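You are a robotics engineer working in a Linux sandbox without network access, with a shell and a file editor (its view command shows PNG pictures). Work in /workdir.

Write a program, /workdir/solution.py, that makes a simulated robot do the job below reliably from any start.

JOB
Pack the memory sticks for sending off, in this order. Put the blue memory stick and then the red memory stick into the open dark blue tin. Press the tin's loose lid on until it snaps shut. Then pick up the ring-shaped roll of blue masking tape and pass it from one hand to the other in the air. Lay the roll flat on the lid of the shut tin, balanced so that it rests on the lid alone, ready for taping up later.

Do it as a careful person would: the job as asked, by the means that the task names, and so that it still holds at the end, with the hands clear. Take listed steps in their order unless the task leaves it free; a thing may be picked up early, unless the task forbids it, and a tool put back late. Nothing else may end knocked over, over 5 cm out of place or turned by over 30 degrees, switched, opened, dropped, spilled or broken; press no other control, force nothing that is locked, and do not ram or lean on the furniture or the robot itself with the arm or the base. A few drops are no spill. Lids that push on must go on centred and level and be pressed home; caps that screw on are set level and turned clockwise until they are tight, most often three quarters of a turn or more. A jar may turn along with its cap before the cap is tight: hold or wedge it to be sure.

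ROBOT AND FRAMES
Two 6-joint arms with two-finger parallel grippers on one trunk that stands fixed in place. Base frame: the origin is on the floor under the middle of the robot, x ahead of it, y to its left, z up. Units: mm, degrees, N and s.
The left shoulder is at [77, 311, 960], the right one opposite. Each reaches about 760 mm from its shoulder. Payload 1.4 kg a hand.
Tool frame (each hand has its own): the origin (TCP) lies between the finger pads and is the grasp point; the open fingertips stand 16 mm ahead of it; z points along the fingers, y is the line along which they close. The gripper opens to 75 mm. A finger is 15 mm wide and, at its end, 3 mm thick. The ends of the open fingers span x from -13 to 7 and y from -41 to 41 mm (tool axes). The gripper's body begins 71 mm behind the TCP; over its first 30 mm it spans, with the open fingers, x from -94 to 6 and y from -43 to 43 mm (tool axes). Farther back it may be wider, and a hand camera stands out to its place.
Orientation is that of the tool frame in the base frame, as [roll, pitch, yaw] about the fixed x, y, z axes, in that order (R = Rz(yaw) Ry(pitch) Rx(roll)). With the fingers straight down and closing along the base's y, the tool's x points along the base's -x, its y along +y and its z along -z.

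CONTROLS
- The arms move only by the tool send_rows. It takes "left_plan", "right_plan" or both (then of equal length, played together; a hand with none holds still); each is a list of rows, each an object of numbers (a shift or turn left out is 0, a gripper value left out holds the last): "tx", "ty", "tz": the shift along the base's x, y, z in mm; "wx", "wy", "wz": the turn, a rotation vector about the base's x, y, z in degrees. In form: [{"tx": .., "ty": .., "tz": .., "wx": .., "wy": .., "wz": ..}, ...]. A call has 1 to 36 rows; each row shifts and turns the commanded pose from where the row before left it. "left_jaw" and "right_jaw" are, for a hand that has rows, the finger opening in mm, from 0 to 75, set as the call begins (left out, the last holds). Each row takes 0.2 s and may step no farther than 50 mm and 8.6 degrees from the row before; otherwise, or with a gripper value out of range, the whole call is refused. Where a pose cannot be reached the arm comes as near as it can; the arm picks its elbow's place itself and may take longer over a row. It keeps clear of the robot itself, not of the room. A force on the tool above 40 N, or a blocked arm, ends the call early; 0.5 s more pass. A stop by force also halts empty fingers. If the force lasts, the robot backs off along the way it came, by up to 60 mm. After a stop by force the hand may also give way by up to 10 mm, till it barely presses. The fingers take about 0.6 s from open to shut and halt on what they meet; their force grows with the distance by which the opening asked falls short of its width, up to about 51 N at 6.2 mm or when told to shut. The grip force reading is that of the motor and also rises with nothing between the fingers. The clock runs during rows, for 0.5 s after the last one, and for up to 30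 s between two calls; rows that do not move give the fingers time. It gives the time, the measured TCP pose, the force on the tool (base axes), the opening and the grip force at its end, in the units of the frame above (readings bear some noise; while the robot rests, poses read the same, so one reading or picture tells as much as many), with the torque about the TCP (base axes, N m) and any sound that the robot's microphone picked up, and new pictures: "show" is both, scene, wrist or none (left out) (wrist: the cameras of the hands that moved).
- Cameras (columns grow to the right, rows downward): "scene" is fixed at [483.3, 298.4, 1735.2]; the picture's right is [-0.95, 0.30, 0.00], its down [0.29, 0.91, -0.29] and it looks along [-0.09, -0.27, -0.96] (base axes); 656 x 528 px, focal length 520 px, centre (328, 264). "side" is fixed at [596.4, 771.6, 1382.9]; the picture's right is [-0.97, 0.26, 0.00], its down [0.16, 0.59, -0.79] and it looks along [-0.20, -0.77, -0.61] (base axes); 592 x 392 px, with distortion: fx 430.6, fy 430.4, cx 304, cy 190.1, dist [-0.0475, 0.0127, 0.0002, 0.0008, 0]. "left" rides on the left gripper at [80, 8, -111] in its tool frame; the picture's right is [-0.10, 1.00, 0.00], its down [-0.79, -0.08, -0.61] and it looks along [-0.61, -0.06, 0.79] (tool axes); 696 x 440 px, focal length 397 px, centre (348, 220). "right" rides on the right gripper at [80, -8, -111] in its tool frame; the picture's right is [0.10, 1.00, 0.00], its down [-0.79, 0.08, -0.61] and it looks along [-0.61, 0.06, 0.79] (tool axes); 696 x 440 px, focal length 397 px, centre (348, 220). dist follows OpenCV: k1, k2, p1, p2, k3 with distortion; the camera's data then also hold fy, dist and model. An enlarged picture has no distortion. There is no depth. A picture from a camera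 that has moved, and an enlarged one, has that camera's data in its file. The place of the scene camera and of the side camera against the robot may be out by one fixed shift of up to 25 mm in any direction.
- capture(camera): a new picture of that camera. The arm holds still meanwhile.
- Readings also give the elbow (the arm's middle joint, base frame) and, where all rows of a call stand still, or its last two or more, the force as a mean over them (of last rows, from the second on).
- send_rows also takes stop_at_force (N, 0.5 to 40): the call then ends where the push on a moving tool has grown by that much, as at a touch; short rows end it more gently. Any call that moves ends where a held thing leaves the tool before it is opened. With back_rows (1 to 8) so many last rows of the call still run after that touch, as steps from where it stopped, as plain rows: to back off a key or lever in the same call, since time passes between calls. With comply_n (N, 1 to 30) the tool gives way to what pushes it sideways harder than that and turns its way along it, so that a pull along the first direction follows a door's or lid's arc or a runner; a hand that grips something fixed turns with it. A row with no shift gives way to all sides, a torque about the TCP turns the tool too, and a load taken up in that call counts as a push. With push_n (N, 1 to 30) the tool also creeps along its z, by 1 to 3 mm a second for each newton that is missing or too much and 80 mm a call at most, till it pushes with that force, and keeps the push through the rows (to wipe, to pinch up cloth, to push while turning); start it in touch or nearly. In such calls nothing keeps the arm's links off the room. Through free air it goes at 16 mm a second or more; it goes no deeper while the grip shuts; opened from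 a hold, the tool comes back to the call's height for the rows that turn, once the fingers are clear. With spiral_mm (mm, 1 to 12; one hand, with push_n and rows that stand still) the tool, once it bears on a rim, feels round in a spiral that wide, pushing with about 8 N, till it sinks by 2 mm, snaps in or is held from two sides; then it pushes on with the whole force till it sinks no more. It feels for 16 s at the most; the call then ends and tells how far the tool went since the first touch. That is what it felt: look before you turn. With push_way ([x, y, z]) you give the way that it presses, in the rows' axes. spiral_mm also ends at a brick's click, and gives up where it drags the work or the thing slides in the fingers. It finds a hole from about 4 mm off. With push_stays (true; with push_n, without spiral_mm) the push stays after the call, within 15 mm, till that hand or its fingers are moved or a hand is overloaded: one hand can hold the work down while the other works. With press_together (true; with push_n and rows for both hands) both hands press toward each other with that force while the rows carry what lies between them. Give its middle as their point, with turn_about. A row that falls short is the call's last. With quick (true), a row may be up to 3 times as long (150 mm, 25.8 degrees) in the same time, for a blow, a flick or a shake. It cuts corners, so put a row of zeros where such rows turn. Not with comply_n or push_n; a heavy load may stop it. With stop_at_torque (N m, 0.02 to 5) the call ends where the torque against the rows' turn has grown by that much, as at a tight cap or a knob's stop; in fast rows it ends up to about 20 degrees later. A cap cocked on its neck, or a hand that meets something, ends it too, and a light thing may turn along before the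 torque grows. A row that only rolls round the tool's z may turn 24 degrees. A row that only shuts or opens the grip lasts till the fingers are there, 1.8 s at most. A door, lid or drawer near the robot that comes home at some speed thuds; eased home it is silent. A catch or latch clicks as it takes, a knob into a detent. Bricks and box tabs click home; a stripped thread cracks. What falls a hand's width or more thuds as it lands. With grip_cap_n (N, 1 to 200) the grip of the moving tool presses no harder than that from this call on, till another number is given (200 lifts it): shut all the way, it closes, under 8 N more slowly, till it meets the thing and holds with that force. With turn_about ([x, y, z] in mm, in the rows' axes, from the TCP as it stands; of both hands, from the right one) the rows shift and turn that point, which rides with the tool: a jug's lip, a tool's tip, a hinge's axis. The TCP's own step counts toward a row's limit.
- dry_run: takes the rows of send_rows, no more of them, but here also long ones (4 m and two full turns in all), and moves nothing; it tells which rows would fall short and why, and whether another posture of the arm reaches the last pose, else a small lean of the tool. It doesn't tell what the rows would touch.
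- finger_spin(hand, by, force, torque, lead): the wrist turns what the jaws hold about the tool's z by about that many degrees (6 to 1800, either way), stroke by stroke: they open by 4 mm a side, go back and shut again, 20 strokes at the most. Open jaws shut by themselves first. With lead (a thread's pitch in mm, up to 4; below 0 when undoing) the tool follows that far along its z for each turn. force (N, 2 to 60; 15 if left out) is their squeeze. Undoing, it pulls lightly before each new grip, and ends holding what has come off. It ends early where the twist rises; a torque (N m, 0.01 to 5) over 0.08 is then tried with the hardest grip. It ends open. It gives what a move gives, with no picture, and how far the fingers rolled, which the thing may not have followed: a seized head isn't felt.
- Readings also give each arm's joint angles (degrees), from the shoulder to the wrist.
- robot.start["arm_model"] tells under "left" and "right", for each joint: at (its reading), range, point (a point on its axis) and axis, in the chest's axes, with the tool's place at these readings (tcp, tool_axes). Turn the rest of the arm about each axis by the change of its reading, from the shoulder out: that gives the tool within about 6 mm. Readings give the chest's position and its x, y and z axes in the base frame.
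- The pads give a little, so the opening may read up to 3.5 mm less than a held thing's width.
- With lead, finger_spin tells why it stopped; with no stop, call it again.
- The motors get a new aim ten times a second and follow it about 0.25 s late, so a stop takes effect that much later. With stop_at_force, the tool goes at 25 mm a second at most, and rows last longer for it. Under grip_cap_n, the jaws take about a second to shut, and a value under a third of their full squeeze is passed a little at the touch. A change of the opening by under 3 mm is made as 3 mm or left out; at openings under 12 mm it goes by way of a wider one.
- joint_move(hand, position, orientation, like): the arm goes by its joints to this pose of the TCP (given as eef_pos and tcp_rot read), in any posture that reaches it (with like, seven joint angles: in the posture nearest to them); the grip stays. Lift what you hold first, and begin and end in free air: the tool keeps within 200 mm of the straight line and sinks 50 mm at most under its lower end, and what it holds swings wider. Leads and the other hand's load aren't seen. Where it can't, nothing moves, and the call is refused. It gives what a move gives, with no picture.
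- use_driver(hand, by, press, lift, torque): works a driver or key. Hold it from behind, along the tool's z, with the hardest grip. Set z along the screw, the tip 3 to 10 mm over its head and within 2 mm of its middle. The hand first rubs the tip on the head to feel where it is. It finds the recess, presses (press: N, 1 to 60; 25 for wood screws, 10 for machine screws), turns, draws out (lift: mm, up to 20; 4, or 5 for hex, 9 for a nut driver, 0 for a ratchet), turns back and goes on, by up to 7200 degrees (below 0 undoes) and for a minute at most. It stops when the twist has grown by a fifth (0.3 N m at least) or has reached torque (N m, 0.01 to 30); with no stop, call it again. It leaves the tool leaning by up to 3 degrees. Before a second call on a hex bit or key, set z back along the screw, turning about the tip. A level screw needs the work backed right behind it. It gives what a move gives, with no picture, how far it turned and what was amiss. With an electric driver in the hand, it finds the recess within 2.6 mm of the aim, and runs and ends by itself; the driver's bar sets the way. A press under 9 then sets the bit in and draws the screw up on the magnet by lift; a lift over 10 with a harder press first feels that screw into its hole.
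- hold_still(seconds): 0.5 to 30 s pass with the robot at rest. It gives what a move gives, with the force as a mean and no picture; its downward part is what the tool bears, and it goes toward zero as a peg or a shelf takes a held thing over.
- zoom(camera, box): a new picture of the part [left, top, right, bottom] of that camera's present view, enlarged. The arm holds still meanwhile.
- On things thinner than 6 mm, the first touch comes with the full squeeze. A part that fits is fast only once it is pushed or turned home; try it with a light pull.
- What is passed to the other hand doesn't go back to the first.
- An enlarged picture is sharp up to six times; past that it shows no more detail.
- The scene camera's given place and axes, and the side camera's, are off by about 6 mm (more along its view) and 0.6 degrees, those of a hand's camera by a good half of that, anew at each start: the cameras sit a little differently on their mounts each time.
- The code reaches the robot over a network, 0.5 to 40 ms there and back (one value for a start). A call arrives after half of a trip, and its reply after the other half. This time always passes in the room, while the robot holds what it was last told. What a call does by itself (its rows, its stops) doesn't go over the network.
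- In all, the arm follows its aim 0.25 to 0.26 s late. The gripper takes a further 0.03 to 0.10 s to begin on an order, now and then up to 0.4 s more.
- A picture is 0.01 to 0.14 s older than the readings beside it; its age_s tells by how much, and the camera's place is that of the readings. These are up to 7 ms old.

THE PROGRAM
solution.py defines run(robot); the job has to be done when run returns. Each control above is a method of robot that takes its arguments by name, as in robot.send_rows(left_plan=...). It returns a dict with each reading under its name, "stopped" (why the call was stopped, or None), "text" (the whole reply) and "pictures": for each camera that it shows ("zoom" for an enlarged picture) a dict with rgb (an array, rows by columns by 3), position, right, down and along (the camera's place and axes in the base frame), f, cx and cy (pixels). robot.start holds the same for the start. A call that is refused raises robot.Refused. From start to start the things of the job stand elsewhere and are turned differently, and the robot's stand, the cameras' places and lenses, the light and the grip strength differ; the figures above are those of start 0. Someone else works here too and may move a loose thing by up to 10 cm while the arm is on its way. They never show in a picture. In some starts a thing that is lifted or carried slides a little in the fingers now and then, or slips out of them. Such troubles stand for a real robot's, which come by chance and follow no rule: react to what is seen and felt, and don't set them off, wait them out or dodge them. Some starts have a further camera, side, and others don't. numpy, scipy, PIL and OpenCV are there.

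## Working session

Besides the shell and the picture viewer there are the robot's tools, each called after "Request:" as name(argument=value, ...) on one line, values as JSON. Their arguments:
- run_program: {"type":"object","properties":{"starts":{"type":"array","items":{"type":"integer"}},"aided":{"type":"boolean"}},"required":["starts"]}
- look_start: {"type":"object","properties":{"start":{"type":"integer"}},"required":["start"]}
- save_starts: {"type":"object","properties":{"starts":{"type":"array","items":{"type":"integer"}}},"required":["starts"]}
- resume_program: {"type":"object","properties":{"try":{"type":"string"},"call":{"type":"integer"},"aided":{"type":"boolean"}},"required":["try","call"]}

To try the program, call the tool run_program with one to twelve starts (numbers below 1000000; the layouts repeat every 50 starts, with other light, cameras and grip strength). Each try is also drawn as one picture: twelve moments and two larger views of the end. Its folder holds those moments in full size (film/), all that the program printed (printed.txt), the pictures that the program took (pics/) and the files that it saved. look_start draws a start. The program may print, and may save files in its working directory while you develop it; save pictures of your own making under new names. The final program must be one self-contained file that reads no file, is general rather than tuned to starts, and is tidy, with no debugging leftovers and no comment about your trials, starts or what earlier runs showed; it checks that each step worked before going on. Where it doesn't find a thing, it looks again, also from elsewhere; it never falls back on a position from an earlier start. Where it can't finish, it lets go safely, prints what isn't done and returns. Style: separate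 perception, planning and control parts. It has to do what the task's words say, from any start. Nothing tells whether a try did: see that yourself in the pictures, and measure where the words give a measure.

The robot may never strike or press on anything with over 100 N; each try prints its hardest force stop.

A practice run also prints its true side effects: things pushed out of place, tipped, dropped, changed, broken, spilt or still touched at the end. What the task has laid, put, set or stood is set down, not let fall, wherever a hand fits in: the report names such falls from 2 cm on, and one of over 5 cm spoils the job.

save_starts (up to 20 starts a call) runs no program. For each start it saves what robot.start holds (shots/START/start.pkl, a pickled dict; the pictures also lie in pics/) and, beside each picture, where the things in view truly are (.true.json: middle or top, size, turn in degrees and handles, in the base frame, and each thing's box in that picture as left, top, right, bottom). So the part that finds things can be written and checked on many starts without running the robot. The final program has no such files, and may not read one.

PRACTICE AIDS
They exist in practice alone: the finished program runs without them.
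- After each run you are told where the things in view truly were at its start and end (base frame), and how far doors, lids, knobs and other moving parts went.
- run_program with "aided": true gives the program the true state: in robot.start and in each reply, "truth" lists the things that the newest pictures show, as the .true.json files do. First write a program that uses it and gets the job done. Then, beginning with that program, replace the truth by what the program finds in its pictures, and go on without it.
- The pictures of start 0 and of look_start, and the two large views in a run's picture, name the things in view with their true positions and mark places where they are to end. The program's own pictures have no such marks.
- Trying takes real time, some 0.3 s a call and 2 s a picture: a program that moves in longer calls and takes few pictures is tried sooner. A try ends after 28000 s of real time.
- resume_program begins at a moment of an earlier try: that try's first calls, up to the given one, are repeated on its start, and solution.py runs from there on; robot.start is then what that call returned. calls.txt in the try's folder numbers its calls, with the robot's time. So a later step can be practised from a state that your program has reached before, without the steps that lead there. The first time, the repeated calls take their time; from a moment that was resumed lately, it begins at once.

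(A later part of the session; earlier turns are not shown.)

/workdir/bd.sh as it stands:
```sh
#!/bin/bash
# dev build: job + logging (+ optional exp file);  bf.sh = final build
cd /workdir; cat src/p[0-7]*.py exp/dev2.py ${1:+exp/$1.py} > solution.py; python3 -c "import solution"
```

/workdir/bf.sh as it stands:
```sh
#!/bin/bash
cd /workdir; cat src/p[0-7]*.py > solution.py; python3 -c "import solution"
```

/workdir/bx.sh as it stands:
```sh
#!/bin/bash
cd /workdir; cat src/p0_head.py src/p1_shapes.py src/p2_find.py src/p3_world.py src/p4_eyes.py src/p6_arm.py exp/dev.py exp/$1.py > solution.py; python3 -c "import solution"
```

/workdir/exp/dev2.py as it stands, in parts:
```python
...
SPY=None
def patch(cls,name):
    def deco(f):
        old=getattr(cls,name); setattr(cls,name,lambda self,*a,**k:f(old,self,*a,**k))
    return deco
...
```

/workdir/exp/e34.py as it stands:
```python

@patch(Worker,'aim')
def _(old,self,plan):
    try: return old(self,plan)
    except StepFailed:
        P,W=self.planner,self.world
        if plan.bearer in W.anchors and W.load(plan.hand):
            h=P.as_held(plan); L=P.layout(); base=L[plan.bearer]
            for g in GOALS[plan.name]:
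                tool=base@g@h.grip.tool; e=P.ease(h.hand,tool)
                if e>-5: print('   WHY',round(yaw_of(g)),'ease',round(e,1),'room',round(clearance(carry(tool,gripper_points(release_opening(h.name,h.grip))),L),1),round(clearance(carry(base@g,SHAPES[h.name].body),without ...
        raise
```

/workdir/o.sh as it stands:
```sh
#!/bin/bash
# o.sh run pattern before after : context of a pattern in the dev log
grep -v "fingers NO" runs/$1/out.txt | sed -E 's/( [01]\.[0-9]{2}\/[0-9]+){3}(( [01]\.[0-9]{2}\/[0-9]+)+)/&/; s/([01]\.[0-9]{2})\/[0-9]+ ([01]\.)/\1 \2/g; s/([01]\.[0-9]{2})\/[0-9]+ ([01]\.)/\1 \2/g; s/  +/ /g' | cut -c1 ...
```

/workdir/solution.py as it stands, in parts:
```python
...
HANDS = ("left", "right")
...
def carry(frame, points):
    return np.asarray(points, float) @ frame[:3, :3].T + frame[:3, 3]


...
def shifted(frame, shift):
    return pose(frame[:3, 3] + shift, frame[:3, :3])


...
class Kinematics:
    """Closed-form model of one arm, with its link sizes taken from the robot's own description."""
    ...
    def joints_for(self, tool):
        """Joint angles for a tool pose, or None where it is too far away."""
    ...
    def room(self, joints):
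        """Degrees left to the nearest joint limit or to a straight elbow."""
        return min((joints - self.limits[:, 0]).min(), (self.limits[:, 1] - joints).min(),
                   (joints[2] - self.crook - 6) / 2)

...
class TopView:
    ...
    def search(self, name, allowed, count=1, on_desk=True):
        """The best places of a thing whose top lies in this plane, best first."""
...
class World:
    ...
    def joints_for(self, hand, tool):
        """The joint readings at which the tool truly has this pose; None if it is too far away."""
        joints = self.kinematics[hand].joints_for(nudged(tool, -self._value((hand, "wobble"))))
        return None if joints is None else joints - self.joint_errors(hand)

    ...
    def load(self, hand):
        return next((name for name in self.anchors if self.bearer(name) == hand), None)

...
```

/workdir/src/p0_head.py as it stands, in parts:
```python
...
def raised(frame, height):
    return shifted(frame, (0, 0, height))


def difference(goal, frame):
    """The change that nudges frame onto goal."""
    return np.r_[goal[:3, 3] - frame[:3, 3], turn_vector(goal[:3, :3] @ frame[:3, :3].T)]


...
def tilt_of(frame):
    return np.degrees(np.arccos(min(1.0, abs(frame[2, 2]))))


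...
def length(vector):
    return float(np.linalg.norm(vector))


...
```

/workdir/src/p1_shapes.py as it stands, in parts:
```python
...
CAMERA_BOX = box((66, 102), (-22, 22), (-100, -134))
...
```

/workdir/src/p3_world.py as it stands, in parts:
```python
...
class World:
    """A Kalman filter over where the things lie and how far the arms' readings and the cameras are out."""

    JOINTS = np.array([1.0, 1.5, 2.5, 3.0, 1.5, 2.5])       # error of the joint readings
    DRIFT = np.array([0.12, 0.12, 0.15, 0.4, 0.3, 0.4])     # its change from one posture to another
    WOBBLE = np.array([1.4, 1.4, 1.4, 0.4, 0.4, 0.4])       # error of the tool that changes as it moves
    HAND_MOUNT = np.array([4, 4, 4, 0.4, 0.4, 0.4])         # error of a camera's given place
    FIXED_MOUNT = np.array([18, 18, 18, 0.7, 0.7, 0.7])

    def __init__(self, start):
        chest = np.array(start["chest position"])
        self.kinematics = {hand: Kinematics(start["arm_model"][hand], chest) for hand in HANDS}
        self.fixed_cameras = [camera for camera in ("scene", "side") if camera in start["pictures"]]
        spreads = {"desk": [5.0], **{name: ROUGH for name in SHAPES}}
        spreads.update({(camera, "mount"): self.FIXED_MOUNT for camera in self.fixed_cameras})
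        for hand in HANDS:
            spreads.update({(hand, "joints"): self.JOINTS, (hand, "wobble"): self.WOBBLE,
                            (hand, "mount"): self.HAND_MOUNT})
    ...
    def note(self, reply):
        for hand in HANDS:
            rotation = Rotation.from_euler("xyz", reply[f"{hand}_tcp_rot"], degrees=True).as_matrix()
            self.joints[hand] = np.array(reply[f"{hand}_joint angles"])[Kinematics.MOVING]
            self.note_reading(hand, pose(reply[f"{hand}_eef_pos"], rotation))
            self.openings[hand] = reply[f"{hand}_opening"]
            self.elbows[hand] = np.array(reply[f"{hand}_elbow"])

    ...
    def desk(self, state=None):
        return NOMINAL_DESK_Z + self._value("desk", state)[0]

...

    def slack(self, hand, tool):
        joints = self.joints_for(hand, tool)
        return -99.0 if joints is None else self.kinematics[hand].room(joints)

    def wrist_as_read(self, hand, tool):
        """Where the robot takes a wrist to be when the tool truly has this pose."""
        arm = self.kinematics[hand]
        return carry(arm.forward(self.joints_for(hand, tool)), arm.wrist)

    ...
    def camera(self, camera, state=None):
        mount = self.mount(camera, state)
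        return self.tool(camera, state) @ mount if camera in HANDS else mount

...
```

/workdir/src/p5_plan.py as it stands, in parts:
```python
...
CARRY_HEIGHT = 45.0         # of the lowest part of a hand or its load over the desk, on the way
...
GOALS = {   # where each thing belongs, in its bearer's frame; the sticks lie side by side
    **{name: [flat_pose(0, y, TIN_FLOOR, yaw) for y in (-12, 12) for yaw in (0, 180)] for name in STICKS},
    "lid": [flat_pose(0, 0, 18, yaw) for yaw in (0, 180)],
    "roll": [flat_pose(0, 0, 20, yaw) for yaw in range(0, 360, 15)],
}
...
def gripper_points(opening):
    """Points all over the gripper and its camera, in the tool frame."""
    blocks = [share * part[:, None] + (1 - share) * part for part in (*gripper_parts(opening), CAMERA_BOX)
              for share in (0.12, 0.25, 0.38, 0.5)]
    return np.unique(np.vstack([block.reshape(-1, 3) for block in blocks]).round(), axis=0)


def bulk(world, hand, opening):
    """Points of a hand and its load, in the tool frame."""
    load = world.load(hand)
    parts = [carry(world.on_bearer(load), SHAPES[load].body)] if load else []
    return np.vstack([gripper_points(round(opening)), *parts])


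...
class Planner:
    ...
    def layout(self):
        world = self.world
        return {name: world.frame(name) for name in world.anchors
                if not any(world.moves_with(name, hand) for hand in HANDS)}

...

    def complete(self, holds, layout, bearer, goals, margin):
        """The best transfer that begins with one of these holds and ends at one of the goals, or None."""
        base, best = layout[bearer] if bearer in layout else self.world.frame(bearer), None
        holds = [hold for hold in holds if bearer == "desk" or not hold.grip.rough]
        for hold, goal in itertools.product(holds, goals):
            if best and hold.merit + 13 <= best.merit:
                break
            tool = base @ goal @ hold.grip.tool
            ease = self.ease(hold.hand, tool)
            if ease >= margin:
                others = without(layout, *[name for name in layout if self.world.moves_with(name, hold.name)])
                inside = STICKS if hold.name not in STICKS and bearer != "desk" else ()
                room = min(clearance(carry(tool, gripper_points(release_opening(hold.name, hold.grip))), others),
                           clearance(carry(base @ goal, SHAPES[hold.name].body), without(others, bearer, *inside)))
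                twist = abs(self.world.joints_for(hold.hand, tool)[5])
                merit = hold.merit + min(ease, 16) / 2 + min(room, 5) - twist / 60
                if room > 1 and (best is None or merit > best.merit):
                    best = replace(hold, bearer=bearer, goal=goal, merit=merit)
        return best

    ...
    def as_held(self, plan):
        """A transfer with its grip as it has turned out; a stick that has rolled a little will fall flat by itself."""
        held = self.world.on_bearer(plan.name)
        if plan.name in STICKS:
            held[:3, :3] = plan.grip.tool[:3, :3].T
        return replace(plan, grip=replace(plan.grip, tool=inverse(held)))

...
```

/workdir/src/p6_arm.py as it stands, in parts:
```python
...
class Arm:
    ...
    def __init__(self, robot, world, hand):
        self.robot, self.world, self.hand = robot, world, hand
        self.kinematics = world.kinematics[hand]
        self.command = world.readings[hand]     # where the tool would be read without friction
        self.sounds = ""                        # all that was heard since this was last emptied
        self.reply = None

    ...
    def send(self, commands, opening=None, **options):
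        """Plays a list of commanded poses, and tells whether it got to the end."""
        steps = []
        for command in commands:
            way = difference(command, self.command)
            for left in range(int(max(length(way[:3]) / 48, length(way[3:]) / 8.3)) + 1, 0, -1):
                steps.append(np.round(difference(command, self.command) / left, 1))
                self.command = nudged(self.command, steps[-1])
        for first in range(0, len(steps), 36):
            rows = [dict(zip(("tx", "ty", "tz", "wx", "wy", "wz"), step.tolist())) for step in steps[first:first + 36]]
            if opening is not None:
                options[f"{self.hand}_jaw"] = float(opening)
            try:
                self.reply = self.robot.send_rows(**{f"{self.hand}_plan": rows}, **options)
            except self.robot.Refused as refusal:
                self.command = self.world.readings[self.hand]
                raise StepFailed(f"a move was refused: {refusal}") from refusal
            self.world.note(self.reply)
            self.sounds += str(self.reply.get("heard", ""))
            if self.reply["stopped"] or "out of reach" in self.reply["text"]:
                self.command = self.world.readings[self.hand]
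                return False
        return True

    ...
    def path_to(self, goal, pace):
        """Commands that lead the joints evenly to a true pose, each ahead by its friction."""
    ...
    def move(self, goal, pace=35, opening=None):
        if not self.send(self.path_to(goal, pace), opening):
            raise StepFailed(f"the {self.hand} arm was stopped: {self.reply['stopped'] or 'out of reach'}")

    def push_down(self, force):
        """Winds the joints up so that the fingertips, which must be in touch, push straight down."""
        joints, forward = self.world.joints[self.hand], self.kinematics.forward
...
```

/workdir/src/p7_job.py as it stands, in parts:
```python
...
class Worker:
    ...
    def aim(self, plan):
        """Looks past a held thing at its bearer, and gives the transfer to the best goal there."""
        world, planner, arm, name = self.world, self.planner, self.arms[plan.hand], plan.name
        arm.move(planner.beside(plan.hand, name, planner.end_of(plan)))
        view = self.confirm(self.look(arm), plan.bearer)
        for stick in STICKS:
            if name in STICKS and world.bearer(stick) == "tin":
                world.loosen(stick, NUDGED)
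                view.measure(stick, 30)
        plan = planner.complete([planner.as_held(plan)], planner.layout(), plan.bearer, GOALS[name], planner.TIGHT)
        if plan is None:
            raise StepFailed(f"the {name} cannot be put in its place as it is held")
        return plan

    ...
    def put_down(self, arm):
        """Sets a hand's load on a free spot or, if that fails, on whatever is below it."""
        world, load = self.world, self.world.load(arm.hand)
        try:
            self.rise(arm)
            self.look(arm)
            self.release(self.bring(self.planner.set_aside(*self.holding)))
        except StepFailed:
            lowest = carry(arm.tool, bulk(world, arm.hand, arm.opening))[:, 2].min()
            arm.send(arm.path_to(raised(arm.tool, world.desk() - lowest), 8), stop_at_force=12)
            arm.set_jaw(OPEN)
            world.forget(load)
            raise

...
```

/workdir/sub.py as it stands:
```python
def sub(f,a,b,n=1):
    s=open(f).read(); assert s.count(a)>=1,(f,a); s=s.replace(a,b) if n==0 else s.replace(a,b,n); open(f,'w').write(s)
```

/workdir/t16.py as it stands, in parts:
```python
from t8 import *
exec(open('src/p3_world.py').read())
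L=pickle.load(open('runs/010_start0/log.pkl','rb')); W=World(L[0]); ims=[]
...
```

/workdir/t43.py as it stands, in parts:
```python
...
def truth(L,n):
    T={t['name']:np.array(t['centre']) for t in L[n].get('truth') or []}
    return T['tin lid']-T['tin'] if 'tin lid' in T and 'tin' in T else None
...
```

```bash
cd /workdir && cat > t47.py <<'E'
import pickle,re,numpy as np
from solution import *
np.set_printoptions(precision=0,suppress=True,linewidth=200)
L=pickle.load(open('runs/034_start19/log.pkl','rb')); D=pickle.load(open('runs/034_start19/dry.pkl','rb'))
chest=np.array(L[0]['chest position']); Ks={h:Kinematics(L[0]['arm_model'][h],chest) for h in HANDS}
print(D[20][2][:600])
for h,P,t in D:
    m=re.search(r"row 2: ([^;]*); short by ([\d.]+)",t); K=Ks[h]
    if 'row 1:' in t or not m: print(h,P[:3,3],'--',re.findall(r"row 1: [^)]*",t)[:1]); continue
    Q=shifted(P,(-350+float(m[2]),0,0)); J=K.joints_for(Q)
    if 'body' in m[1]: print(h[0],Q[:3,3],'J',J,'wrist',carry(Q,K.wrist),'room',round(K.room(J)),m[1][:30])
E
python3 t47.py
```

```text
right hand would fall short: row 2 (row 2: the arm would meet the robot's body; short by 184.0 mm and 0.0 degrees; no clear posture reaches the last pose from here)
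l [222. 250. 846.] J [ 15.  -4. 141.  43.  90.   7.] wrist [ 265.  243. 1012.] room 34 the arm would meet the robot's
l [253. 251. 845.] J [ 15. -16. 150.  28.  92.   6.] wrist [ 243.  252. 1017.] room 25 the arm would meet the robot's
l [258. 251. 844.] J [ 16. -32. 164.  14.  94.   6.] wrist [ 199.  260. 1005.] room 11 the arm would meet the robot's
l [189. 150. 846.] J [ 45.   1. 135.  43.  90.  21.] wrist [ 229.  132. 1012.] room 40 the arm would meet the robot's
l [195. 152. 845.] J [ 49. -15. 149.  30.  98.  24.] wrist [ 186.  155. 1017.] room 26 the arm would meet the robot's
l [234. 153. 844.] J [ 46. -22. 159.  10. 102.  18.] wrist [ 180.  177. 1005.] room 16 the arm would meet the robot's
l [194.  80. 846.] J [ 55.  14. 121.  45.  90.  22.] wrist [ 231.   56. 1012.] room 43 the arm would meet the robot's
l [201.  82. 845.] J [ 58.  -1. 137.  27.  98.  24.] wrist [ 192.   87. 1017.] room 38 the arm would meet the robot's
l [207.  85. 844.] J [ 62. -12. 152.   8. 106.  25.] wrist [ 157.  117. 1005.] room 23 the arm would meet the robot's
left [397. -77. 845.] -- ['row 1: the arm would meet the other arm; short by 69.0 mm and 9.0 degrees; no clear posture reaches the last pose from here']
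left [394. -74. 844.] -- ['row 1: the arm would meet the other arm; short by 41.0 mm and 6.0 degrees; no clear posture reaches the last pose from here']
left [ 395. -153.  844.] -- ['row 1: the arm would meet the other arm; short by 129.0 mm and 17.0 degrees; no clear posture reaches the last pose from here']
r [ 211. -251.  786.] J [  6.   2. 154.  25.  90.  48.] wrist [ 244. -280.  952.] room 21 the arm would meet the robot's
r [ 192. -250.  786.] J [ 18.   2. 154.  25.  90.  10.] wrist [ 235. -243.  952.] room 21 the arm would meet the robot's
r [ 221. -249.  786.] J [ 26.   6. 149.  25.  90. -33.] wrist [ 244. -212.  952.] room 26 the arm would meet the robot's
r [ 256. -247.  785.] J [ 17.   1. 153.  17. 105.  58.] wrist [ 249. -241.  957.] room 22 the arm would meet the robot's
r [ 284. -251.  785.] J [ 13.   4. 151.   7.  91.   4.] wrist [ 274. -252.  957.] room 24 the arm would meet the robot's
r [ 232. -254.  785.] J [ 13.  -6. 160.  13.  77. -44.] wrist [ 227. -262.  957.] room 15 the arm would meet the robot's
r [ 293. -244.  784.] J [ 27.   6. 153.   7. 122.  64.] wrist [ 248. -205.  945.] room 22 the arm would meet the robot's
r [ 320. -251.  784.] J [ 11.   3. 160. -18.  92.   2.] wrist [ 261. -260.  945.] room 15 the arm would meet the robot's
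r [ 247. -257.  784.] J [ -3.  -7. 166.   3.  60. -56.] wrist [ 215. -308.  945.] room 9 the arm would meet the robot's
r [ 200. -251.  846.] J [  7. -14. 149.  45.  90.  48.] wrist [ 233. -280. 1012.] room 26 the arm would meet the robot's
r [ 222. -250.  846.] J [ 15.  -4. 141.  43.  90.   7.] wrist [ 265. -243. 1012.] room 34 the arm would meet the robot's
r [ 205. -249.  846.] J [ 28. -10. 145.  44.  90. -31.] wrist [ 228. -212. 1012.] room 30 the arm would meet the robot's
r [ 205. -247.  845.] J [ 23. -24. 154.  42. 106.  64.] wrist [ 198. -241. 1017.] room 21 the arm would meet the robot's
r [ 253. -251.  845.] J [ 15. -16. 150.  28.  92.   6.] wrist [ 243. -252. 1017.] room 25 the arm would meet the robot's
r [ 209. -254.  845.] J [ 15. -26. 155.  38.  78. -42.] wrist [ 204. -262. 1017.] room 20 the arm would meet the robot's
r [ 212. -244.  844.] J [ 42. -23. 156.  42. 125.  82.] wrist [ 167. -205. 1005.] room 19 the arm would meet the robot's
r [ 258. -251.  844.] J [ 16. -32. 164.  14.  94.   6.] wrist [ 199. -260. 1005.] room 11 the arm would meet the robot's
r [ 217. -257.  844.] J [ -4. -34. 162.  34.  60. -57.] wrist [ 185. -308. 1005.] room 13 the arm would meet the robot's
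r [ 198. -150.  786.] J [ 36.   9. 146.  26.  90.  63.] wrist [ 237. -170.  952.] room 29 the arm would meet the robot's
r [ 196. -150.  786.] J [ 44.  13. 140.  27.  90.  20.] wrist [ 236. -132.  952.] room 35 the arm would meet the robot's
r [ 227. -149.  786.] J [ 47.  16. 135.  28.  90. -27.] wrist [ 239. -107.  952.] room 40 the arm would meet the robot's
r [ 270. -148.  785.] J [ 38.  12. 140.  20. 106.  63.] wrist [ 262. -144.  957.] room 35 the arm would meet the robot's
r [ 276. -152.  785.] J [ 35.  10. 143.   9.  93.  11.] wrist [ 267. -156.  957.] room 32 the arm would meet the robot's
r [ 232. -154.  785.] J [ 39.   4. 150.  11.  80. -33.] wrist [ 229. -163.  957.] room 25 the arm would meet the robot's
r [ 310. -146.  784.] J [ 42.  16. 140.  10. 122.  64.] wrist [ 257. -120.  945.] room 35 the arm would meet the robot's
r [ 308. -153.  784.] J [ 32.   8. 155. -17.  95.   7.] wrist [ 254. -177.  945.] room 20 the arm would meet the robot's
r [ 236. -158.  784.] J [ 28.  -2. 163.  -7.  66. -40.] wrist [ 219. -215.  945.] room 12 the arm would meet the robot's
r [ 190. -150.  846.] J [ 38.  -4. 141.  43.  90.  64.] wrist [ 229. -170. 1012.] room 34 the arm would meet the robot's
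r [ 189. -150.  846.] J [ 45.   1. 135.  43.  90.  21.] wrist [ 229. -132. 1012.] room 40 the arm would meet the robot's
r [ 210. -149.  846.] J [ 50.   4. 132.  43.  90. -24.] wrist [ 222. -107. 1012.] room 43 the arm would meet the robot's
r [ 194. -148.  845.] J [ 51.  -9. 144.  41. 108.  77.] wrist [ 186. -144. 1017.] room 31 the arm would meet the robot's
r [ 195. -152.  845.] J [ 49. -15. 149.  30.  98.  24.] wrist [ 186. -156. 1017.] room 26 the arm would meet the robot's
r [ 213. -154.  845.] J [ 42. -12. 146.  30.  81. -30.] wrist [ 210. -163. 1017.] room 29 the arm would meet the robot's
r [ 201. -146.  844.] J [ 64.  -6. 144.  42. 125.  90.] wrist [ 148. -120. 1005.] room 28 the arm would meet the robot's
r [ 234. -153.  844.] J [ 46. -22. 159.  10. 102.  18.] wrist [ 180. -177. 1005.] room 16 the arm would meet the robot's
r [ 216. -158.  844.] J [ 31. -24. 159.  18.  67. -37.] wrist [ 199. -215. 1005.] room 16 the arm would meet the robot's
r [188. -80. 786.] J [ 51.  17. 134.  29.  90.  68.] wrist [230. -93. 952.] room 41 the arm would meet the robot's
r [203. -80. 786.] J [ 54.  23. 125.  32.  90.  21.] wrist [240. -56. 952.] room 50 the arm would meet the robot's
r [229. -79. 786.] J [ 57.  25. 122.  33.  90. -26.] wrist [235. -36. 952.] room 51 the arm would meet the robot's
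r [279. -79. 785.] J [ 47.  21. 127.  24. 106.  63.] wrist [270. -76. 957.] room 48 the arm would meet the robot's
r [267. -82. 785.] J [ 47.  17. 134.  12.  94.  13.] wrist [258. -87. 957.] room 41 the arm would meet the robot's
r [231. -84. 785.] J [ 50.  13. 139.  13.  80. -31.] wrist [230. -94. 957.] room 36 the arm would meet the robot's
r [319. -78. 784.] J [ 50.  23. 128.  13. 122.  63.] wrist [262. -60. 945.] room 47 the arm would meet the robot's
r [296. -85. 784.] J [ 45.  13. 147. -15.  97.  10.] wrist [ 246. -117.  945.] room 28 the arm would meet the robot's
r [234. -88. 784.] J [ 43.   7. 153.  -9.  68. -35.] wrist [ 227. -147.  945.] room 22 the arm would meet the robot's
r [183. -80. 846.] J [ 51.   7. 129.  44.  90.  69.] wrist [ 225.  -93. 1012.] room 44 the arm would meet the robot's
r [194. -80. 846.] J [ 55.  14. 121.  45.  90.  22.] wrist [ 231.  -56. 1012.] room 43 the arm would meet the robot's
r [211. -79. 846.] J [ 59.  15. 119.  46.  90. -24.] wrist [ 217.  -36. 1012.] room 42 the arm would meet the robot's
r [188. -79. 845.] J [ 62.   3. 132.  41. 108.  79.] wrist [ 179.  -76. 1017.] room 39 the arm would meet the robot's
r [201. -82. 845.] J [ 58.  -1. 137.  27.  98.  24.] wrist [ 192.  -87. 1017.] room 38 the arm would meet the robot's
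r [212. -84. 845.] J [ 54.   1. 136.  28.  81. -28.] wrist [ 211.  -94. 1017.] room 39 the arm would meet the robot's
r [196. -78. 844.] J [ 72.   5. 133.  41. 125.  89.] wrist [ 139.  -60. 1005.] room 29 the arm would meet the robot's
r [207. -85. 844.] J [ 62. -12. 152.   8. 106.  25.] wrist [ 157. -117. 1005.] room 23 the arm would meet the robot's
r [216. -88. 844.] J [ 46. -10. 150.  10.  70. -32.] wrist [ 209. -147. 1005.] room 25 the arm would meet the robot's
r [180.  -0. 786.] J [ 61.  28. 116.  35.  90.  69.] wrist [223.  -7. 952.] room 48 the arm would meet the robot's
r [210.   1. 786.] J [ 61.  35. 104.  40.  90.  20.] wrist [243.  30. 952.] room 42 the arm would meet the robot's
r [229.   1. 786.] J [ 64.  37. 102.  41.  90. -27.] wrist [228.  45. 952.] room 41 the arm would meet the robot's
r [281.   1. 785.] J [ 55.  32. 110.  30. 106.  62.] wrist [271.   2. 957.] room 45 the arm would meet the robot's
r [252.  -3. 785.] J [ 58.  26. 120.  17.  95.  15.] wrist [245.  -9. 957.] room 50 the arm would meet the robot's
r [228.  -4. 785.] J [ 60.  24. 123.  18.  81. -31.] wrist [228. -14. 957.] room 51 the arm would meet the robot's
r [320.   1. 784.] J [ 57.  32. 113.  19. 122.  61.] wrist [261.  10. 945.] room 47 the arm would meet the robot's
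r [280.  -6. 784.] J [ 56.  21. 135. -10.  98.  12.] wrist [235. -45. 945.] room 40 the arm would meet the robot's
r [227.  -8. 784.] J [ 54.  18. 139.  -6.  70. -32.] wrist [229. -68. 945.] room 36 the arm would meet the robot's
r [178.  -0. 846.] J [ 61.  21. 112.  48.  90.  70.] wrist [ 221.   -7. 1012.] room 40 the arm would meet the robot's
r [199.   1. 846.] J [ 63.  28. 101.  51.  90.  21.] wrist [ 232.   30. 1012.] room 37 the arm would meet the robot's
r [210.   1. 846.] J [ 67.  29. 100.  52.  90. -25.] wrist [ 209.   45. 1012.] room 36 the arm would meet the robot's
r [183.   1. 845.] J [ 69.  17. 116.  44. 108.  77.] wrist [ 173.    2. 1017.] room 41 the arm would meet the robot's
r [202.  -3. 845.] J [ 65.  14. 121.  29.  97.  23.] wrist [ 195.   -9. 1017.] room 50 the arm would meet the robot's
r [210.  -4. 845.] J [ 62.  14. 120.  30.  81. -28.] wrist [ 210.  -14. 1017.] room 50 the arm would meet the robot's
r [191.   1. 844.] J [ 77.  18. 118.  41. 125.  85.] wrist [ 132.   10. 1005.] room 33 the arm would meet the robot's
r [209.  -6. 844.] J [ 68.   4. 138.   6. 105.  22.] wrist [ 164.  -45. 1005.] room 37 the arm would meet the robot's
r [211.  -8. 844.] J [ 57.   5. 137.   9.  71. -30.] wrist [ 213.  -68. 1005.] room 38 the arm would meet the robot's
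r [280.  80. 785.] J [ 61.  44.  89.  39. 106.  62.] wrist [270.  80. 957.] room 34 the arm would meet the robot's
r [243.  77. 785.] J [ 64.  37. 101.  25.  95.  16.] wrist [237.  70. 957.] room 41 the arm would meet the robot's
r [232.  76. 785.] J [ 65.  37. 102.  27.  80. -32.] wrist [233.  66. 957.] room 41 the arm would meet the robot's
r [319.  80. 784.] J [ 62.  43.  95.  26. 121.  60.] wrist [259.  82. 945.] room 37 the arm would meet the robot's
r [266.  74. 784.] J [ 63.  30. 120.  -4.  99.  12.] wrist [227.  29. 945.] room 50 the arm would meet the robot's
r [226.  72. 784.] J [ 61.  29. 121.   1.  70. -32.] wrist [235.  13. 945.] room 51 the arm would meet the robot's
r [178.  80. 845.] J [ 74.  31.  95.  50. 107.  75.] wrist [ 168.   80. 1017.] room 38 the arm would meet the robot's
r [207.  77. 845.] J [ 69.  28. 100.  35.  96.  20.] wrist [ 201.   70. 1017.] room 40 the arm would meet the robot's
r [210.  76. 845.] J [ 68.  29.  99.  36.  81. -29.] wrist [ 211.   66. 1017.] room 40 the arm would meet the robot's
r [185.  80. 844.] J [ 80.  30.  99.  45. 125.  80.] wrist [ 125.   82. 1005.] room 38 the arm would meet the robot's
r [213.  74. 844.] J [ 71.  18. 121.   9. 103.  19.] wrist [ 174.   29. 1005.] room 50 the arm would meet the robot's
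r [209.  72. 844.] J [ 63.  19. 119.  12.  71. -30.] wrist [ 218.   13. 1005.] room 50 the arm would meet the robot's
r [319. 159. 784.] J [ 66.  56.  69.  37. 121.  58.] wrist [259. 156. 945.] room 24 the arm would meet the robot's
r [256. 153. 784.] J [ 68.  41. 100.   5.  98.  12.] wrist [221. 105. 945.] room 40 the arm would meet the robot's
r [226. 152. 784.] J [ 65.  41.  99.  11.  69. -33.] wrist [240.  94. 945.] room 40 the arm would meet the robot's
r [186. 159. 844.] J [ 82.  45.  74.  52. 124.  76.] wrist [ 126.  156. 1005.] room 27 the arm would meet the robot's
r [215. 153. 844.] J [ 74.  32. 100.  15. 101.  17.] wrist [ 180.  105. 1005.] room 40 the arm would meet the robot's
r [210. 152. 844.] J [ 67.  33.  97.  20.  70. -31.] wrist [ 224.   94. 1005.] room 39 the arm would meet the robot's
r [247. 233. 784.] J [72. 55. 73. 17. 98. 12.] wrist [216. 183. 945.] room 27 the arm would meet the robot's
```

```bash
cd /workdir && cat >> t47.py <<'E'
print('-----')
lim=[]
for h,P,t in D:
    m=re.search(r"row 2: ([^;]*); short by ([\d.]+)",t); K=Ks[h]
    if 'row 1:' in t or not m or 'body' not in m[1]: continue
    lim.append((h,shifted(P,(-350+float(m[2]),0,0))))
pickle.dump(lim,open('lim.pkl','wb'))
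G=gripper_points(75)
for h,Q in lim[::3]:
    p=carry(Q,G); i=p[:,0].argmin()
    print(h[0],Q[:3,3],'tilt',round(tilt_of(Q)),'minx',p[i],'local',G[i],' x@z<', [int(p[p[:,2]<z,0].min()) if (p[:,2]<z).any() else 0 for z in (800,820,840,860,880,900)])
E
python3 t47.py | sed -n '/-----/,$p'; grep -n "CAMERA_BOX\|def gripper_parts" -A6 src/p1_shapes.py | head -50
```

```text
-----
l [222. 250. 846.] tilt 0 minx [118. 243. 980.] local [ 102.  -22. -134.]  x@z< [0, 0, 208, 208, 207, 206]
l [189. 150. 846.] tilt 0 minx [ 87. 171. 980.] local [ 102.  -22. -134.]  x@z< [0, 0, 165, 164, 160, 158]
l [194.  80. 846.] tilt 0 minx [ 96. 116. 980.] local [ 102.  -22. -134.]  x@z< [0, 0, 165, 163, 158, 155]
r [ 211. -251.  786.] tilt 0 minx [ 120. -199.  920.] local [ 102.  -22. -134.]  x@z< [175, 169, 165, 164, 164, 119]
r [ 256. -247.  785.] tilt 18 minx [ 138. -172.  881.] local [ 102.  -22. -134.]  x@z< [215, 205, 197, 143, 138, 137]
r [ 293. -244.  784.] tilt 35 minx [ 158. -154.  835.] local [ 102.  -22. -134.]  x@z< [246, 167, 158, 158, 158, 158]
r [ 200. -251.  846.] tilt 0 minx [ 109. -199.  980.] local [ 102.  -22. -134.]  x@z< [0, 0, 167, 164, 158, 154]
r [ 205. -247.  845.] tilt 18 minx [  87. -172.  941.] local [ 102.  -22. -134.]  x@z< [0, 0, 173, 164, 154, 146]
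r [ 212. -244.  844.] tilt 35 minx [  77. -154.  895.] local [ 102.  -22. -134.]  x@z< [0, 0, 181, 165, 86, 77]
r [ 198. -150.  786.] tilt 0 minx [  97. -125.  920.] local [ 102.  -22. -134.]  x@z< [172, 167, 165, 164, 164, 96]
r [ 270. -148.  785.] tilt 18 minx [ 136. -107.  881.] local [ 102.  -22. -134.]  x@z< [238, 229, 221, 143, 137, 136]
r [ 310. -146.  784.] tilt 35 minx [157. -95. 835.] local [ 102.  -22. -134.]  x@z< [272, 167, 156, 156, 156, 156]
r [ 190. -150.  846.] tilt 0 minx [  89. -125.  980.] local [ 102.  -22. -134.]  x@z< [0, 0, 165, 164, 159, 157]
r [ 194. -148.  845.] tilt 18 minx [  60. -107.  941.] local [ 102.  -22. -134.]  x@z< [0, 0, 172, 162, 153, 145]
r [ 201. -146.  844.] tilt 35 minx [ 48. -95. 895.] local [ 102.  -22. -134.]  x@z< [0, 0, 179, 163, 58, 47]
r [188. -80. 786.] tilt 0 minx [ 84. -71. 920.] local [ 102.  -22. -134.]  x@z< [168, 165, 163, 162, 162, 83]
r [279. -79. 785.] tilt 18 minx [140. -59. 881.] local [ 102.  -22. -134.]  x@z< [254, 245, 237, 147, 141, 140]
r [319. -78. 784.] tilt 35 minx [159. -51. 835.] local [ 102.  -22. -134.]  x@z< [287, 170, 159, 159, 159, 159]
r [183. -80. 846.] tilt 0 minx [ 79. -71. 980.] local [ 102.  -22. -134.]  x@z< [0, 0, 164, 163, 160, 158]
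r [188. -79. 845.] tilt 18 minx [ 49. -59. 941.] local [ 102.  -22. -134.]  x@z< [0, 0, 171, 163, 154, 146]
r [196. -78. 844.] tilt 35 minx [ 36. -51. 895.] local [ 102.  -22. -134.]  x@z< [0, 0, 180, 164, 47, 36]
r [180.  -0. 786.] tilt 0 minx [ 76.  -7. 920.] local [ 102.  -22. -134.]  x@z< [166, 164, 163, 163, 163, 75]
r [281.   1. 785.] tilt 18 minx [141.  -1. 881.] local [ 102.  -22. -134.]  x@z< [262, 254, 247, 148, 141, 140]
r [320.   1. 784.] tilt 35 minx [158.   3. 835.] local [ 102.  -22. -134.]  x@z< [294, 169, 157, 157, 157, 157]
r [178.  -0. 846.] tilt 0 minx [ 74.  -7. 980.] local [ 102.  -22. -134.]  x@z< [0, 0, 164, 164, 162, 161]
r [183.   1. 845.] tilt 18 minx [ 43.  -1. 941.] local [ 102.  -22. -134.]  x@z< [0, 0, 172, 164, 156, 149]
r [191.   1. 844.] tilt 35 minx [ 29.   3. 895.] local [ 102.  -22. -134.]  x@z< [0, 0, 181, 165, 40, 28]
r [280.  80. 785.] tilt 18 minx [141.  63. 881.] local [ 102.  -22. -134.]  x@z< [267, 259, 253, 148, 142, 140]
r [319.  80. 784.] tilt 35 minx [157.  63. 835.] local [ 102.  -22. -134.]  x@z< [298, 169, 157, 157, 157, 157]
r [178.  80. 845.] tilt 18 minx [ 39.  63. 941.] local [ 102.  -22. -134.]  x@z< [0, 0, 172, 165, 157, 151]
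r [185.  80. 844.] tilt 35 minx [ 23.  63. 895.] local [ 102.  -22. -134.]  x@z< [0, 0, 180, 164, 35, 23]
r [319. 159. 784.] tilt 35 minx [157. 172. 835.] local [ 102.   22. -134.]  x@z< [297, 169, 157, 157, 157, 157]
r [186. 159. 844.] tilt 35 minx [ 24. 172. 895.] local [ 102.   22. -134.]  x@z< [0, 0, 179, 164, 36, 24]
r [247. 233. 784.] tilt 35 minx [143. 109. 835.] local [ 102.   22. -134.]  x@z< [196, 149, 143, 143, 143, 143]
96:def gripper_parts(opening):
97-    """Convex pieces of the gripper, in the tool frame."""
98-    fingers = [part(side, opening) for part in (finger_end, finger_root) for side in (-1, 1)]
99-    return fingers + [box((7, -94), (-50, 50), (-61, -90)), box((-10, -78), (-34, 34), (-90, -200))]
100-
101-
102:CAMERA_BOX = box((66, 102), (-22, 22), (-100, -134))
103-
104-
105-# ======================================================================================
106-# Perception: pictures
107-# ======================================================================================
108-
```

```bash
cd /workdir && python3 - <<'E'
import pickle,glob,numpy as np
print({tuple(np.round(pickle.load(open(f,'rb'))['chest position'])) for f in glob.glob('shots/*/start.pkl')})
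print({tuple(np.round(pickle.load(open(f,'rb'))[0]['chest position'])) for f in glob.glob('runs/032*/log.pkl')})
E
cat > /tmp/ed.py <<'E'
from sub import sub
sub('src/p6_arm.py','''        self.command = world.readings[hand]     # where the tool would be read without friction
''','''        self.command = world.readings[hand]     # where the tool would be read without friction
        self.astray = False                     # after a stop, the command is known only roughly
''')
sub('src/p6_arm.py','''                self.command = self.world.readings[self.hand]
                raise StepFailed''','''                self.command, self.astray = self.world.readings[self.hand], True
                raise StepFailed''')
sub('src/p6_arm.py','''                self.command = self.world.readings[self.hand]
                return False
        return True
''','''                self.command, self.astray = self.world.readings[self.hand], True
                return False
        return True

    def settle_command(self):
        """Makes the command exact again by a tiny move to it as an absolute pose; only for free air."""
        orientation = Rotation.from_matrix(self.command[:3, :3]).as_euler("xyz", degrees=True)
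        try:
            self.reply = self.robot.joint_move(hand=self.hand, like=list(self.reply[f"{self.hand}_joint angles"]),
                                               position=self.command[:3, 3].tolist(), orientation=orientation.tolist())
        except self.robot.Refused:
            return
        self.world.note(self.reply)
        self.astray = bool(self.reply["stopped"])

    def headroom(self):
        """The height of the lowest part of the hand or its load over the desk."""
        return carry(self.tool, bulk(self.world, self.hand, self.opening))[:, 2].min() - self.world.desk()
''')
sub('src/p6_arm.py','''or 'out of reach'}")
''','''or 'out of reach'}")
        if self.astray and self.headroom() > CARRY_HEIGHT - 10:
            self.settle_command()
''')
sub('src/p7_job.py','''            lowest = carry(arm.tool, bulk(world, arm.hand, arm.opening))[:, 2].min()
            arm.send(arm.path_to(raised(arm.tool, world.desk() - lowest), 8), stop_at_force=12)
''','''            arm.send(arm.path_to(raised(arm.tool, -arm.headroom()), 8), stop_at_force=12)
''')
sub('src/p3_world.py','''    FIXED_MOUNT = np.array([18, 18, 18, 0.7, 0.7, 0.7])
''','''    FIXED_MOUNT = np.array([18, 18, 18, 0.7, 0.7, 0.7])
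    STAND_FRONT, STAND_TOP = 168.0, 885.0                   # the robot keeps its hands off its own stand
''')
sub('src/p3_world.py','''    def slack(self, hand, tool):
        joints = self.joints_for(hand, tool)
        return -99.0 if joints is None else self.kinematics[hand].room(joints)
''','''    def slack(self, hand, tool):
        """The room that an arm has at a pose: to its joints' limits, and behind its camera."""
        joints = self.joints_for(hand, tool)
        if joints is None:
            return -99.0
        x, _, z = carry(tool, CAMERA_BOX).T
        return min(self.kinematics[hand].room(joints), np.maximum(x - self.STAND_FRONT, z - self.STAND_TOP).min() / 2)
''')
sub('src/p5_plan.py','def complete(self, holds, layout, bearer, goals, margin):','def complete(self, holds, layout, bearer, goals, margin, least_room=1):')
sub('src/p5_plan.py','if room > 1 and (best','if room > least_room and (best')
sub('src/p7_job.py','''        plan = planner.complete([planner.as_held(plan)], planner.layout(), plan.bearer, GOALS[name], planner.TIGHT)
''','''        plan = planner.complete([planner.as_held(plan)], planner.layout(), plan.bearer, GOALS[name], planner.TIGHT, -1)
''')
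E
PYTHONPATH=. python3 /tmp/ed.py && ./bd.sh e34 && awk 'length>120' src/*.py; ./o.sh 032_start4317 Trouble 10 2; ./o.sh 032_start7620 Trouble 8 1
```

```text
{(np.float64(-0.0), np.float64(0.0), np.float64(960.0))}
{(np.float64(0.0), np.float64(0.0), np.float64(960.0))}
 58 r red stick@desk ok sh1.0 1.00/96 d2.0/0.6 [ 564.3 -260.2 749.4] yaw 89.9 tilt 0.0 ERR [ 4.3 1.8 -0.6] -0
 down 59 True [ 1.3 1.4 -0.8 -0. -0.4 0.1] F [-8.9, -1.0, 5.9] 
 jaw 60 right 0 -> 55.1 grip 16.4 F [-3.7, -2.2, 2.2]
 62 r red stick@right ok sh0.9 0.91 0.89 0.89 0.86 0.84 0.27 0.91 0.69 0.68 0.91 0.90 0.90 0.90 0.86 0.82 0.30 0.89 0.84 0.89 0.10 0.90 0.36 0.91 0.28 0.91 0.41/39 d0.7/1
 64 r red stick@right ok sh0.9 1.00/92 d0.1/0.1 [ 9.4 -0. 15. ] yaw 89.3 tilt 37.3 ERR [6.5 2. 0.1] 1
 64 r tin@desk ok sh1.0 1.00/176 d2.5/0.7 [570.5 -72. 749.2] yaw 70.3 tilt 0.0 ERR [ 4.5 2. -0.3] 0
 64 r blue stick@tin ok sh0.6 1.00/48 d1.0/0.3 [ 0.3 11.3 4. ] yaw -0.1 tilt 0.0 ERR [ 4.9 2. -0.8] 0
 67 r red stick@right ok sh0.9 0.99/91 d0.0/0.1 [ 9.4 -0.1 15. ] yaw 89.3 tilt 37.2 ERR [ 5.5 2.5 -0.4] 2
 67 r tin@desk ok sh0.9 0.99/163 d0.8/0.2 [570.5 -72. 749.1] yaw 70.3 tilt 0.0 ERR [ 4.5 2. -0.4] 0
 down 68 None [-3.3 -0.5 -5.5 0.1 1. 0.2] F [-6.5, -4.3, 3.1] 
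Trouble: the right hand met something on its way down.
 70 r red stick@right ok sh0.9 1.00/92 d0.0/0.1 [ 9.4 -0. 15. ] yaw 89.3 tilt 37.2 ERR [ 6.3 0.9 -0.3] 1
 73 r red stick@right ok sh0.9 0.99/91 d0.0/0.2 [ 9.4 -0. 15. ] yaw 89.3 tilt 37.3 ERR [ 2.6 2.5 -2.4] 1
--
 119 r lid@right ok sh0.8 1.00/172 d0.0/0.0 [-12.3 -0.2 25.6] yaw -179.7 tilt 24.7 ERR [ 2.1 3.9 -2.6] 1
 push 120 6 [564.4 -94.2 783.1] F [0.4, 0.7, 7.6] ([568.0, -74.0, 758.0], 750.0) ([570.0, -75.0, 770.0], 768.0)
 # 121 heard: snap
 push 121 12 [562.2 -95.4 780.8] F [-4.9, -1.4, 13.0] ([568.0, -75.0, 758.0], 750.0) ([568.0, -75.0, 769.0], 767.0)
 push 122 1 [563.3 -92.7 783. ] F [5.4, 1.9, 2.7] ([568.0, -75.0, 758.0], 750.0) ([568.0, -75.0, 769.0], 767.0)
 jaw 123 right 75.0 -> 74.8 grip 0.2 F [1.4, -0.1, 1.8]
PLAN #124 t=213 left roll -> None pitch 5 open 46 merit 32 35
 127 l roll@desk ok sh0.9 0.99/266 d6.1/0.5 [616.3 334.8 748.2] yaw 1.6 tilt 0.1 ERR [ 2.3 -0.2 -1.3] 0
 130 l roll@desk NO sh0.9 0.01 0.01 0.01 0.00 0.01 0.00 0.01/3 d0.0/0.0 [616.3 334.8 748.2] yaw 1.6 tilt 0.1 ERR [ 30.3 -95.3 -1.3] 0
 down 130 False [ 0.4 -3.2 -25.1 0.2 0.8 0.1] F [-2.0, 0.3, 1.6] 
Trouble: the roll is not under the hand.
PLAN #132 t=236 left roll -> None pitch 5 open 46 merit 32 35
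 134 l roll@desk ok sh1.0 0.06 0.05 0.99/207 d100.2/0.4 [588.3 430.1 748.1] yaw 1.2 tilt 0.1 ERR [ 2.3 0.1 -1.4] 0
 41 r red stick@right ok sh0.9 1.00/90 d0.7/1.4 [ 6.5 0. 16.5] yaw 89.4 tilt 18.2 ERR [ 6.2 3.4 -2.3] 1
 43 r red stick@right ok sh0.9 1.00/91 d0.3/0.7 [ 6.7 0. 16.3] yaw 89.4 tilt 17.5 ERR [ 6. 2.4 -1.4] 1
 43 r tin@desk ok sh0.7 0.95/123 d2.4/0.5 [467.3 -32.4 747.4] yaw 54.3 tilt 0.0 ERR [ 4.3 2.6 -2.1] 0
 43 r blue stick@tin ok sh0.8 0.96/50 d0.8/0.1 [1.8 8.8 4. ] yaw 0.3 tilt 0.0 ERR [ 5.2 2.3 -2.6] 1
 WHY 0 ease 20.1 room 0.4 40.0 {'roll': 99.0, 'lid': np.float64(40.0), 'tin': np.float64(5.7), 'blue stick': np.float64(2.9)}
 WHY 180 ease 1.7 room 2.5 30.3 {'roll': 99.0, 'lid': np.float64(30.3), 'tin': np.float64(5.7), 'blue stick': np.float64(2.8)}
 WHY 0 ease 22.1 room 2.1 54.1 {'roll': 99.0, 'lid': np.float64(54.1), 'tin': np.float64(5.7), 'blue stick': np.float64(-8.0)}
 WHY 180 ease 4.4 room 0.4 44.3 {'roll': 99.0, 'lid': np.float64(44.3), 'tin': np.float64(5.7), 'blue stick': np.float64(-8.0)}
Trouble: the red stick cannot be put in its place as it is held.
 45 r red stick@right ok sh0.9 1.00/91 d0.0/0.4 [ 6.7 0. 16.3] yaw 89.3 tilt 17.1 ERR [ 7. 0.8 -1.8] 1
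--
 62 r red stick@right ok sh0.9 1.00/89 d0.3/1.8 [ 5.9 -0.1 16.7] yaw 89.3 tilt 18.8 ERR [ 4.8 3.2 -2.7] 1
 64 r red stick@right ok sh0.9 1.00/90 d0.3/0.9 [ 6.1 -0. 16.4] yaw 89.4 tilt 18.0 ERR [ 5.5 3.4 -1.3] 1
 64 r tin@desk ok sh0.7 0.94 0.94 0.94 0.94 0.75 0.94 0.94 0.94 0.58 0.94 0.94 0.44 0.52 0.40 0.58/79 d2.2/0.2 [467.3 -32. 746.9] yaw 54.3 tilt 0.1 ERR [ 4.3 3. -2.6] 0
 64 r blue stick@tin ok sh0.8 0.98/51 d0.2/0.1 [1.8 8.9 4. ] yaw 0.1 tilt 0.0 ERR [ 5.1 2.7 -3.1] 0
 WHY 0 ease 20.2 room 0.3 40.0 {'roll': 99.0, 'lid': np.float64(40.0), 'tin': np.float64(5.7), 'blue stick': np.float64(3.0)}
 WHY 180 ease 1.7 room 2.8 30.3 {'roll': 99.0, 'lid': np.float64(30.3), 'tin': np.float64(5.7), 'blue stick': np.float64(3.0)}
 WHY 0 ease 22.1 room 2.2 54.1 {'roll': 99.0, 'lid': np.float64(54.1), 'tin': np.float64(5.7), 'blue stick': np.float64(-8.0)}
 WHY 180 ease 4.3 room 0.3 44.3 {'roll': 99.0, 'lid': np.float64(44.3), 'tin': np.float64(5.7), 'blue stick': np.float64(-8.0)}
Trouble: the red stick cannot be put in its place as it is held.
 66 r red stick@right ok sh0.9 1.00/90 d0.1/0.6 [ 6. -0. 16.5] yaw 89.4 tilt 17.4 ERR [ 6.3 1.9 -3.1] 1
```

```bash
cd /workdir && cat exp/e34.py > exp/e37.py && cat >> exp/e37.py <<'E'

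INJ={'n':0}
@patch(Arm,'send')
def _(old,self,commands,opening=None,**o):
    if 'at' not in INJ:
        rng=np.random.default_rng(int(abs(SPY.start['pictures']['scene']['position'][0])*100))
        tin=SPY.truth['tin']['centre']; INJ['at']=set() if abs(tin[0]-356)<2 and abs(tin[1]-19)<2 else {int(rng.integers(8,30)),int(rng.integers(35,62))}
    if len(commands)>4 and length(difference(commands[-1],self.command)[:3])>15:
        INJ['n']+=1
        if INJ['n'] in INJ['at']:
            o['stop_at_force']=0.5; print('Trouble INJECT',SPY.n,self.hand,self.world.load(self.hand))
    return old(self,commands,opening,**o)
@patch(Arm,'settle_command')
def _(old,self):
    a=self.world.readings[self.hand]; old(self); print('Trouble settle',SPY.n,self.astray,difference(self.world.readings[self.hand],a))
E
./bd.sh e37
```

```text
(no output)
```

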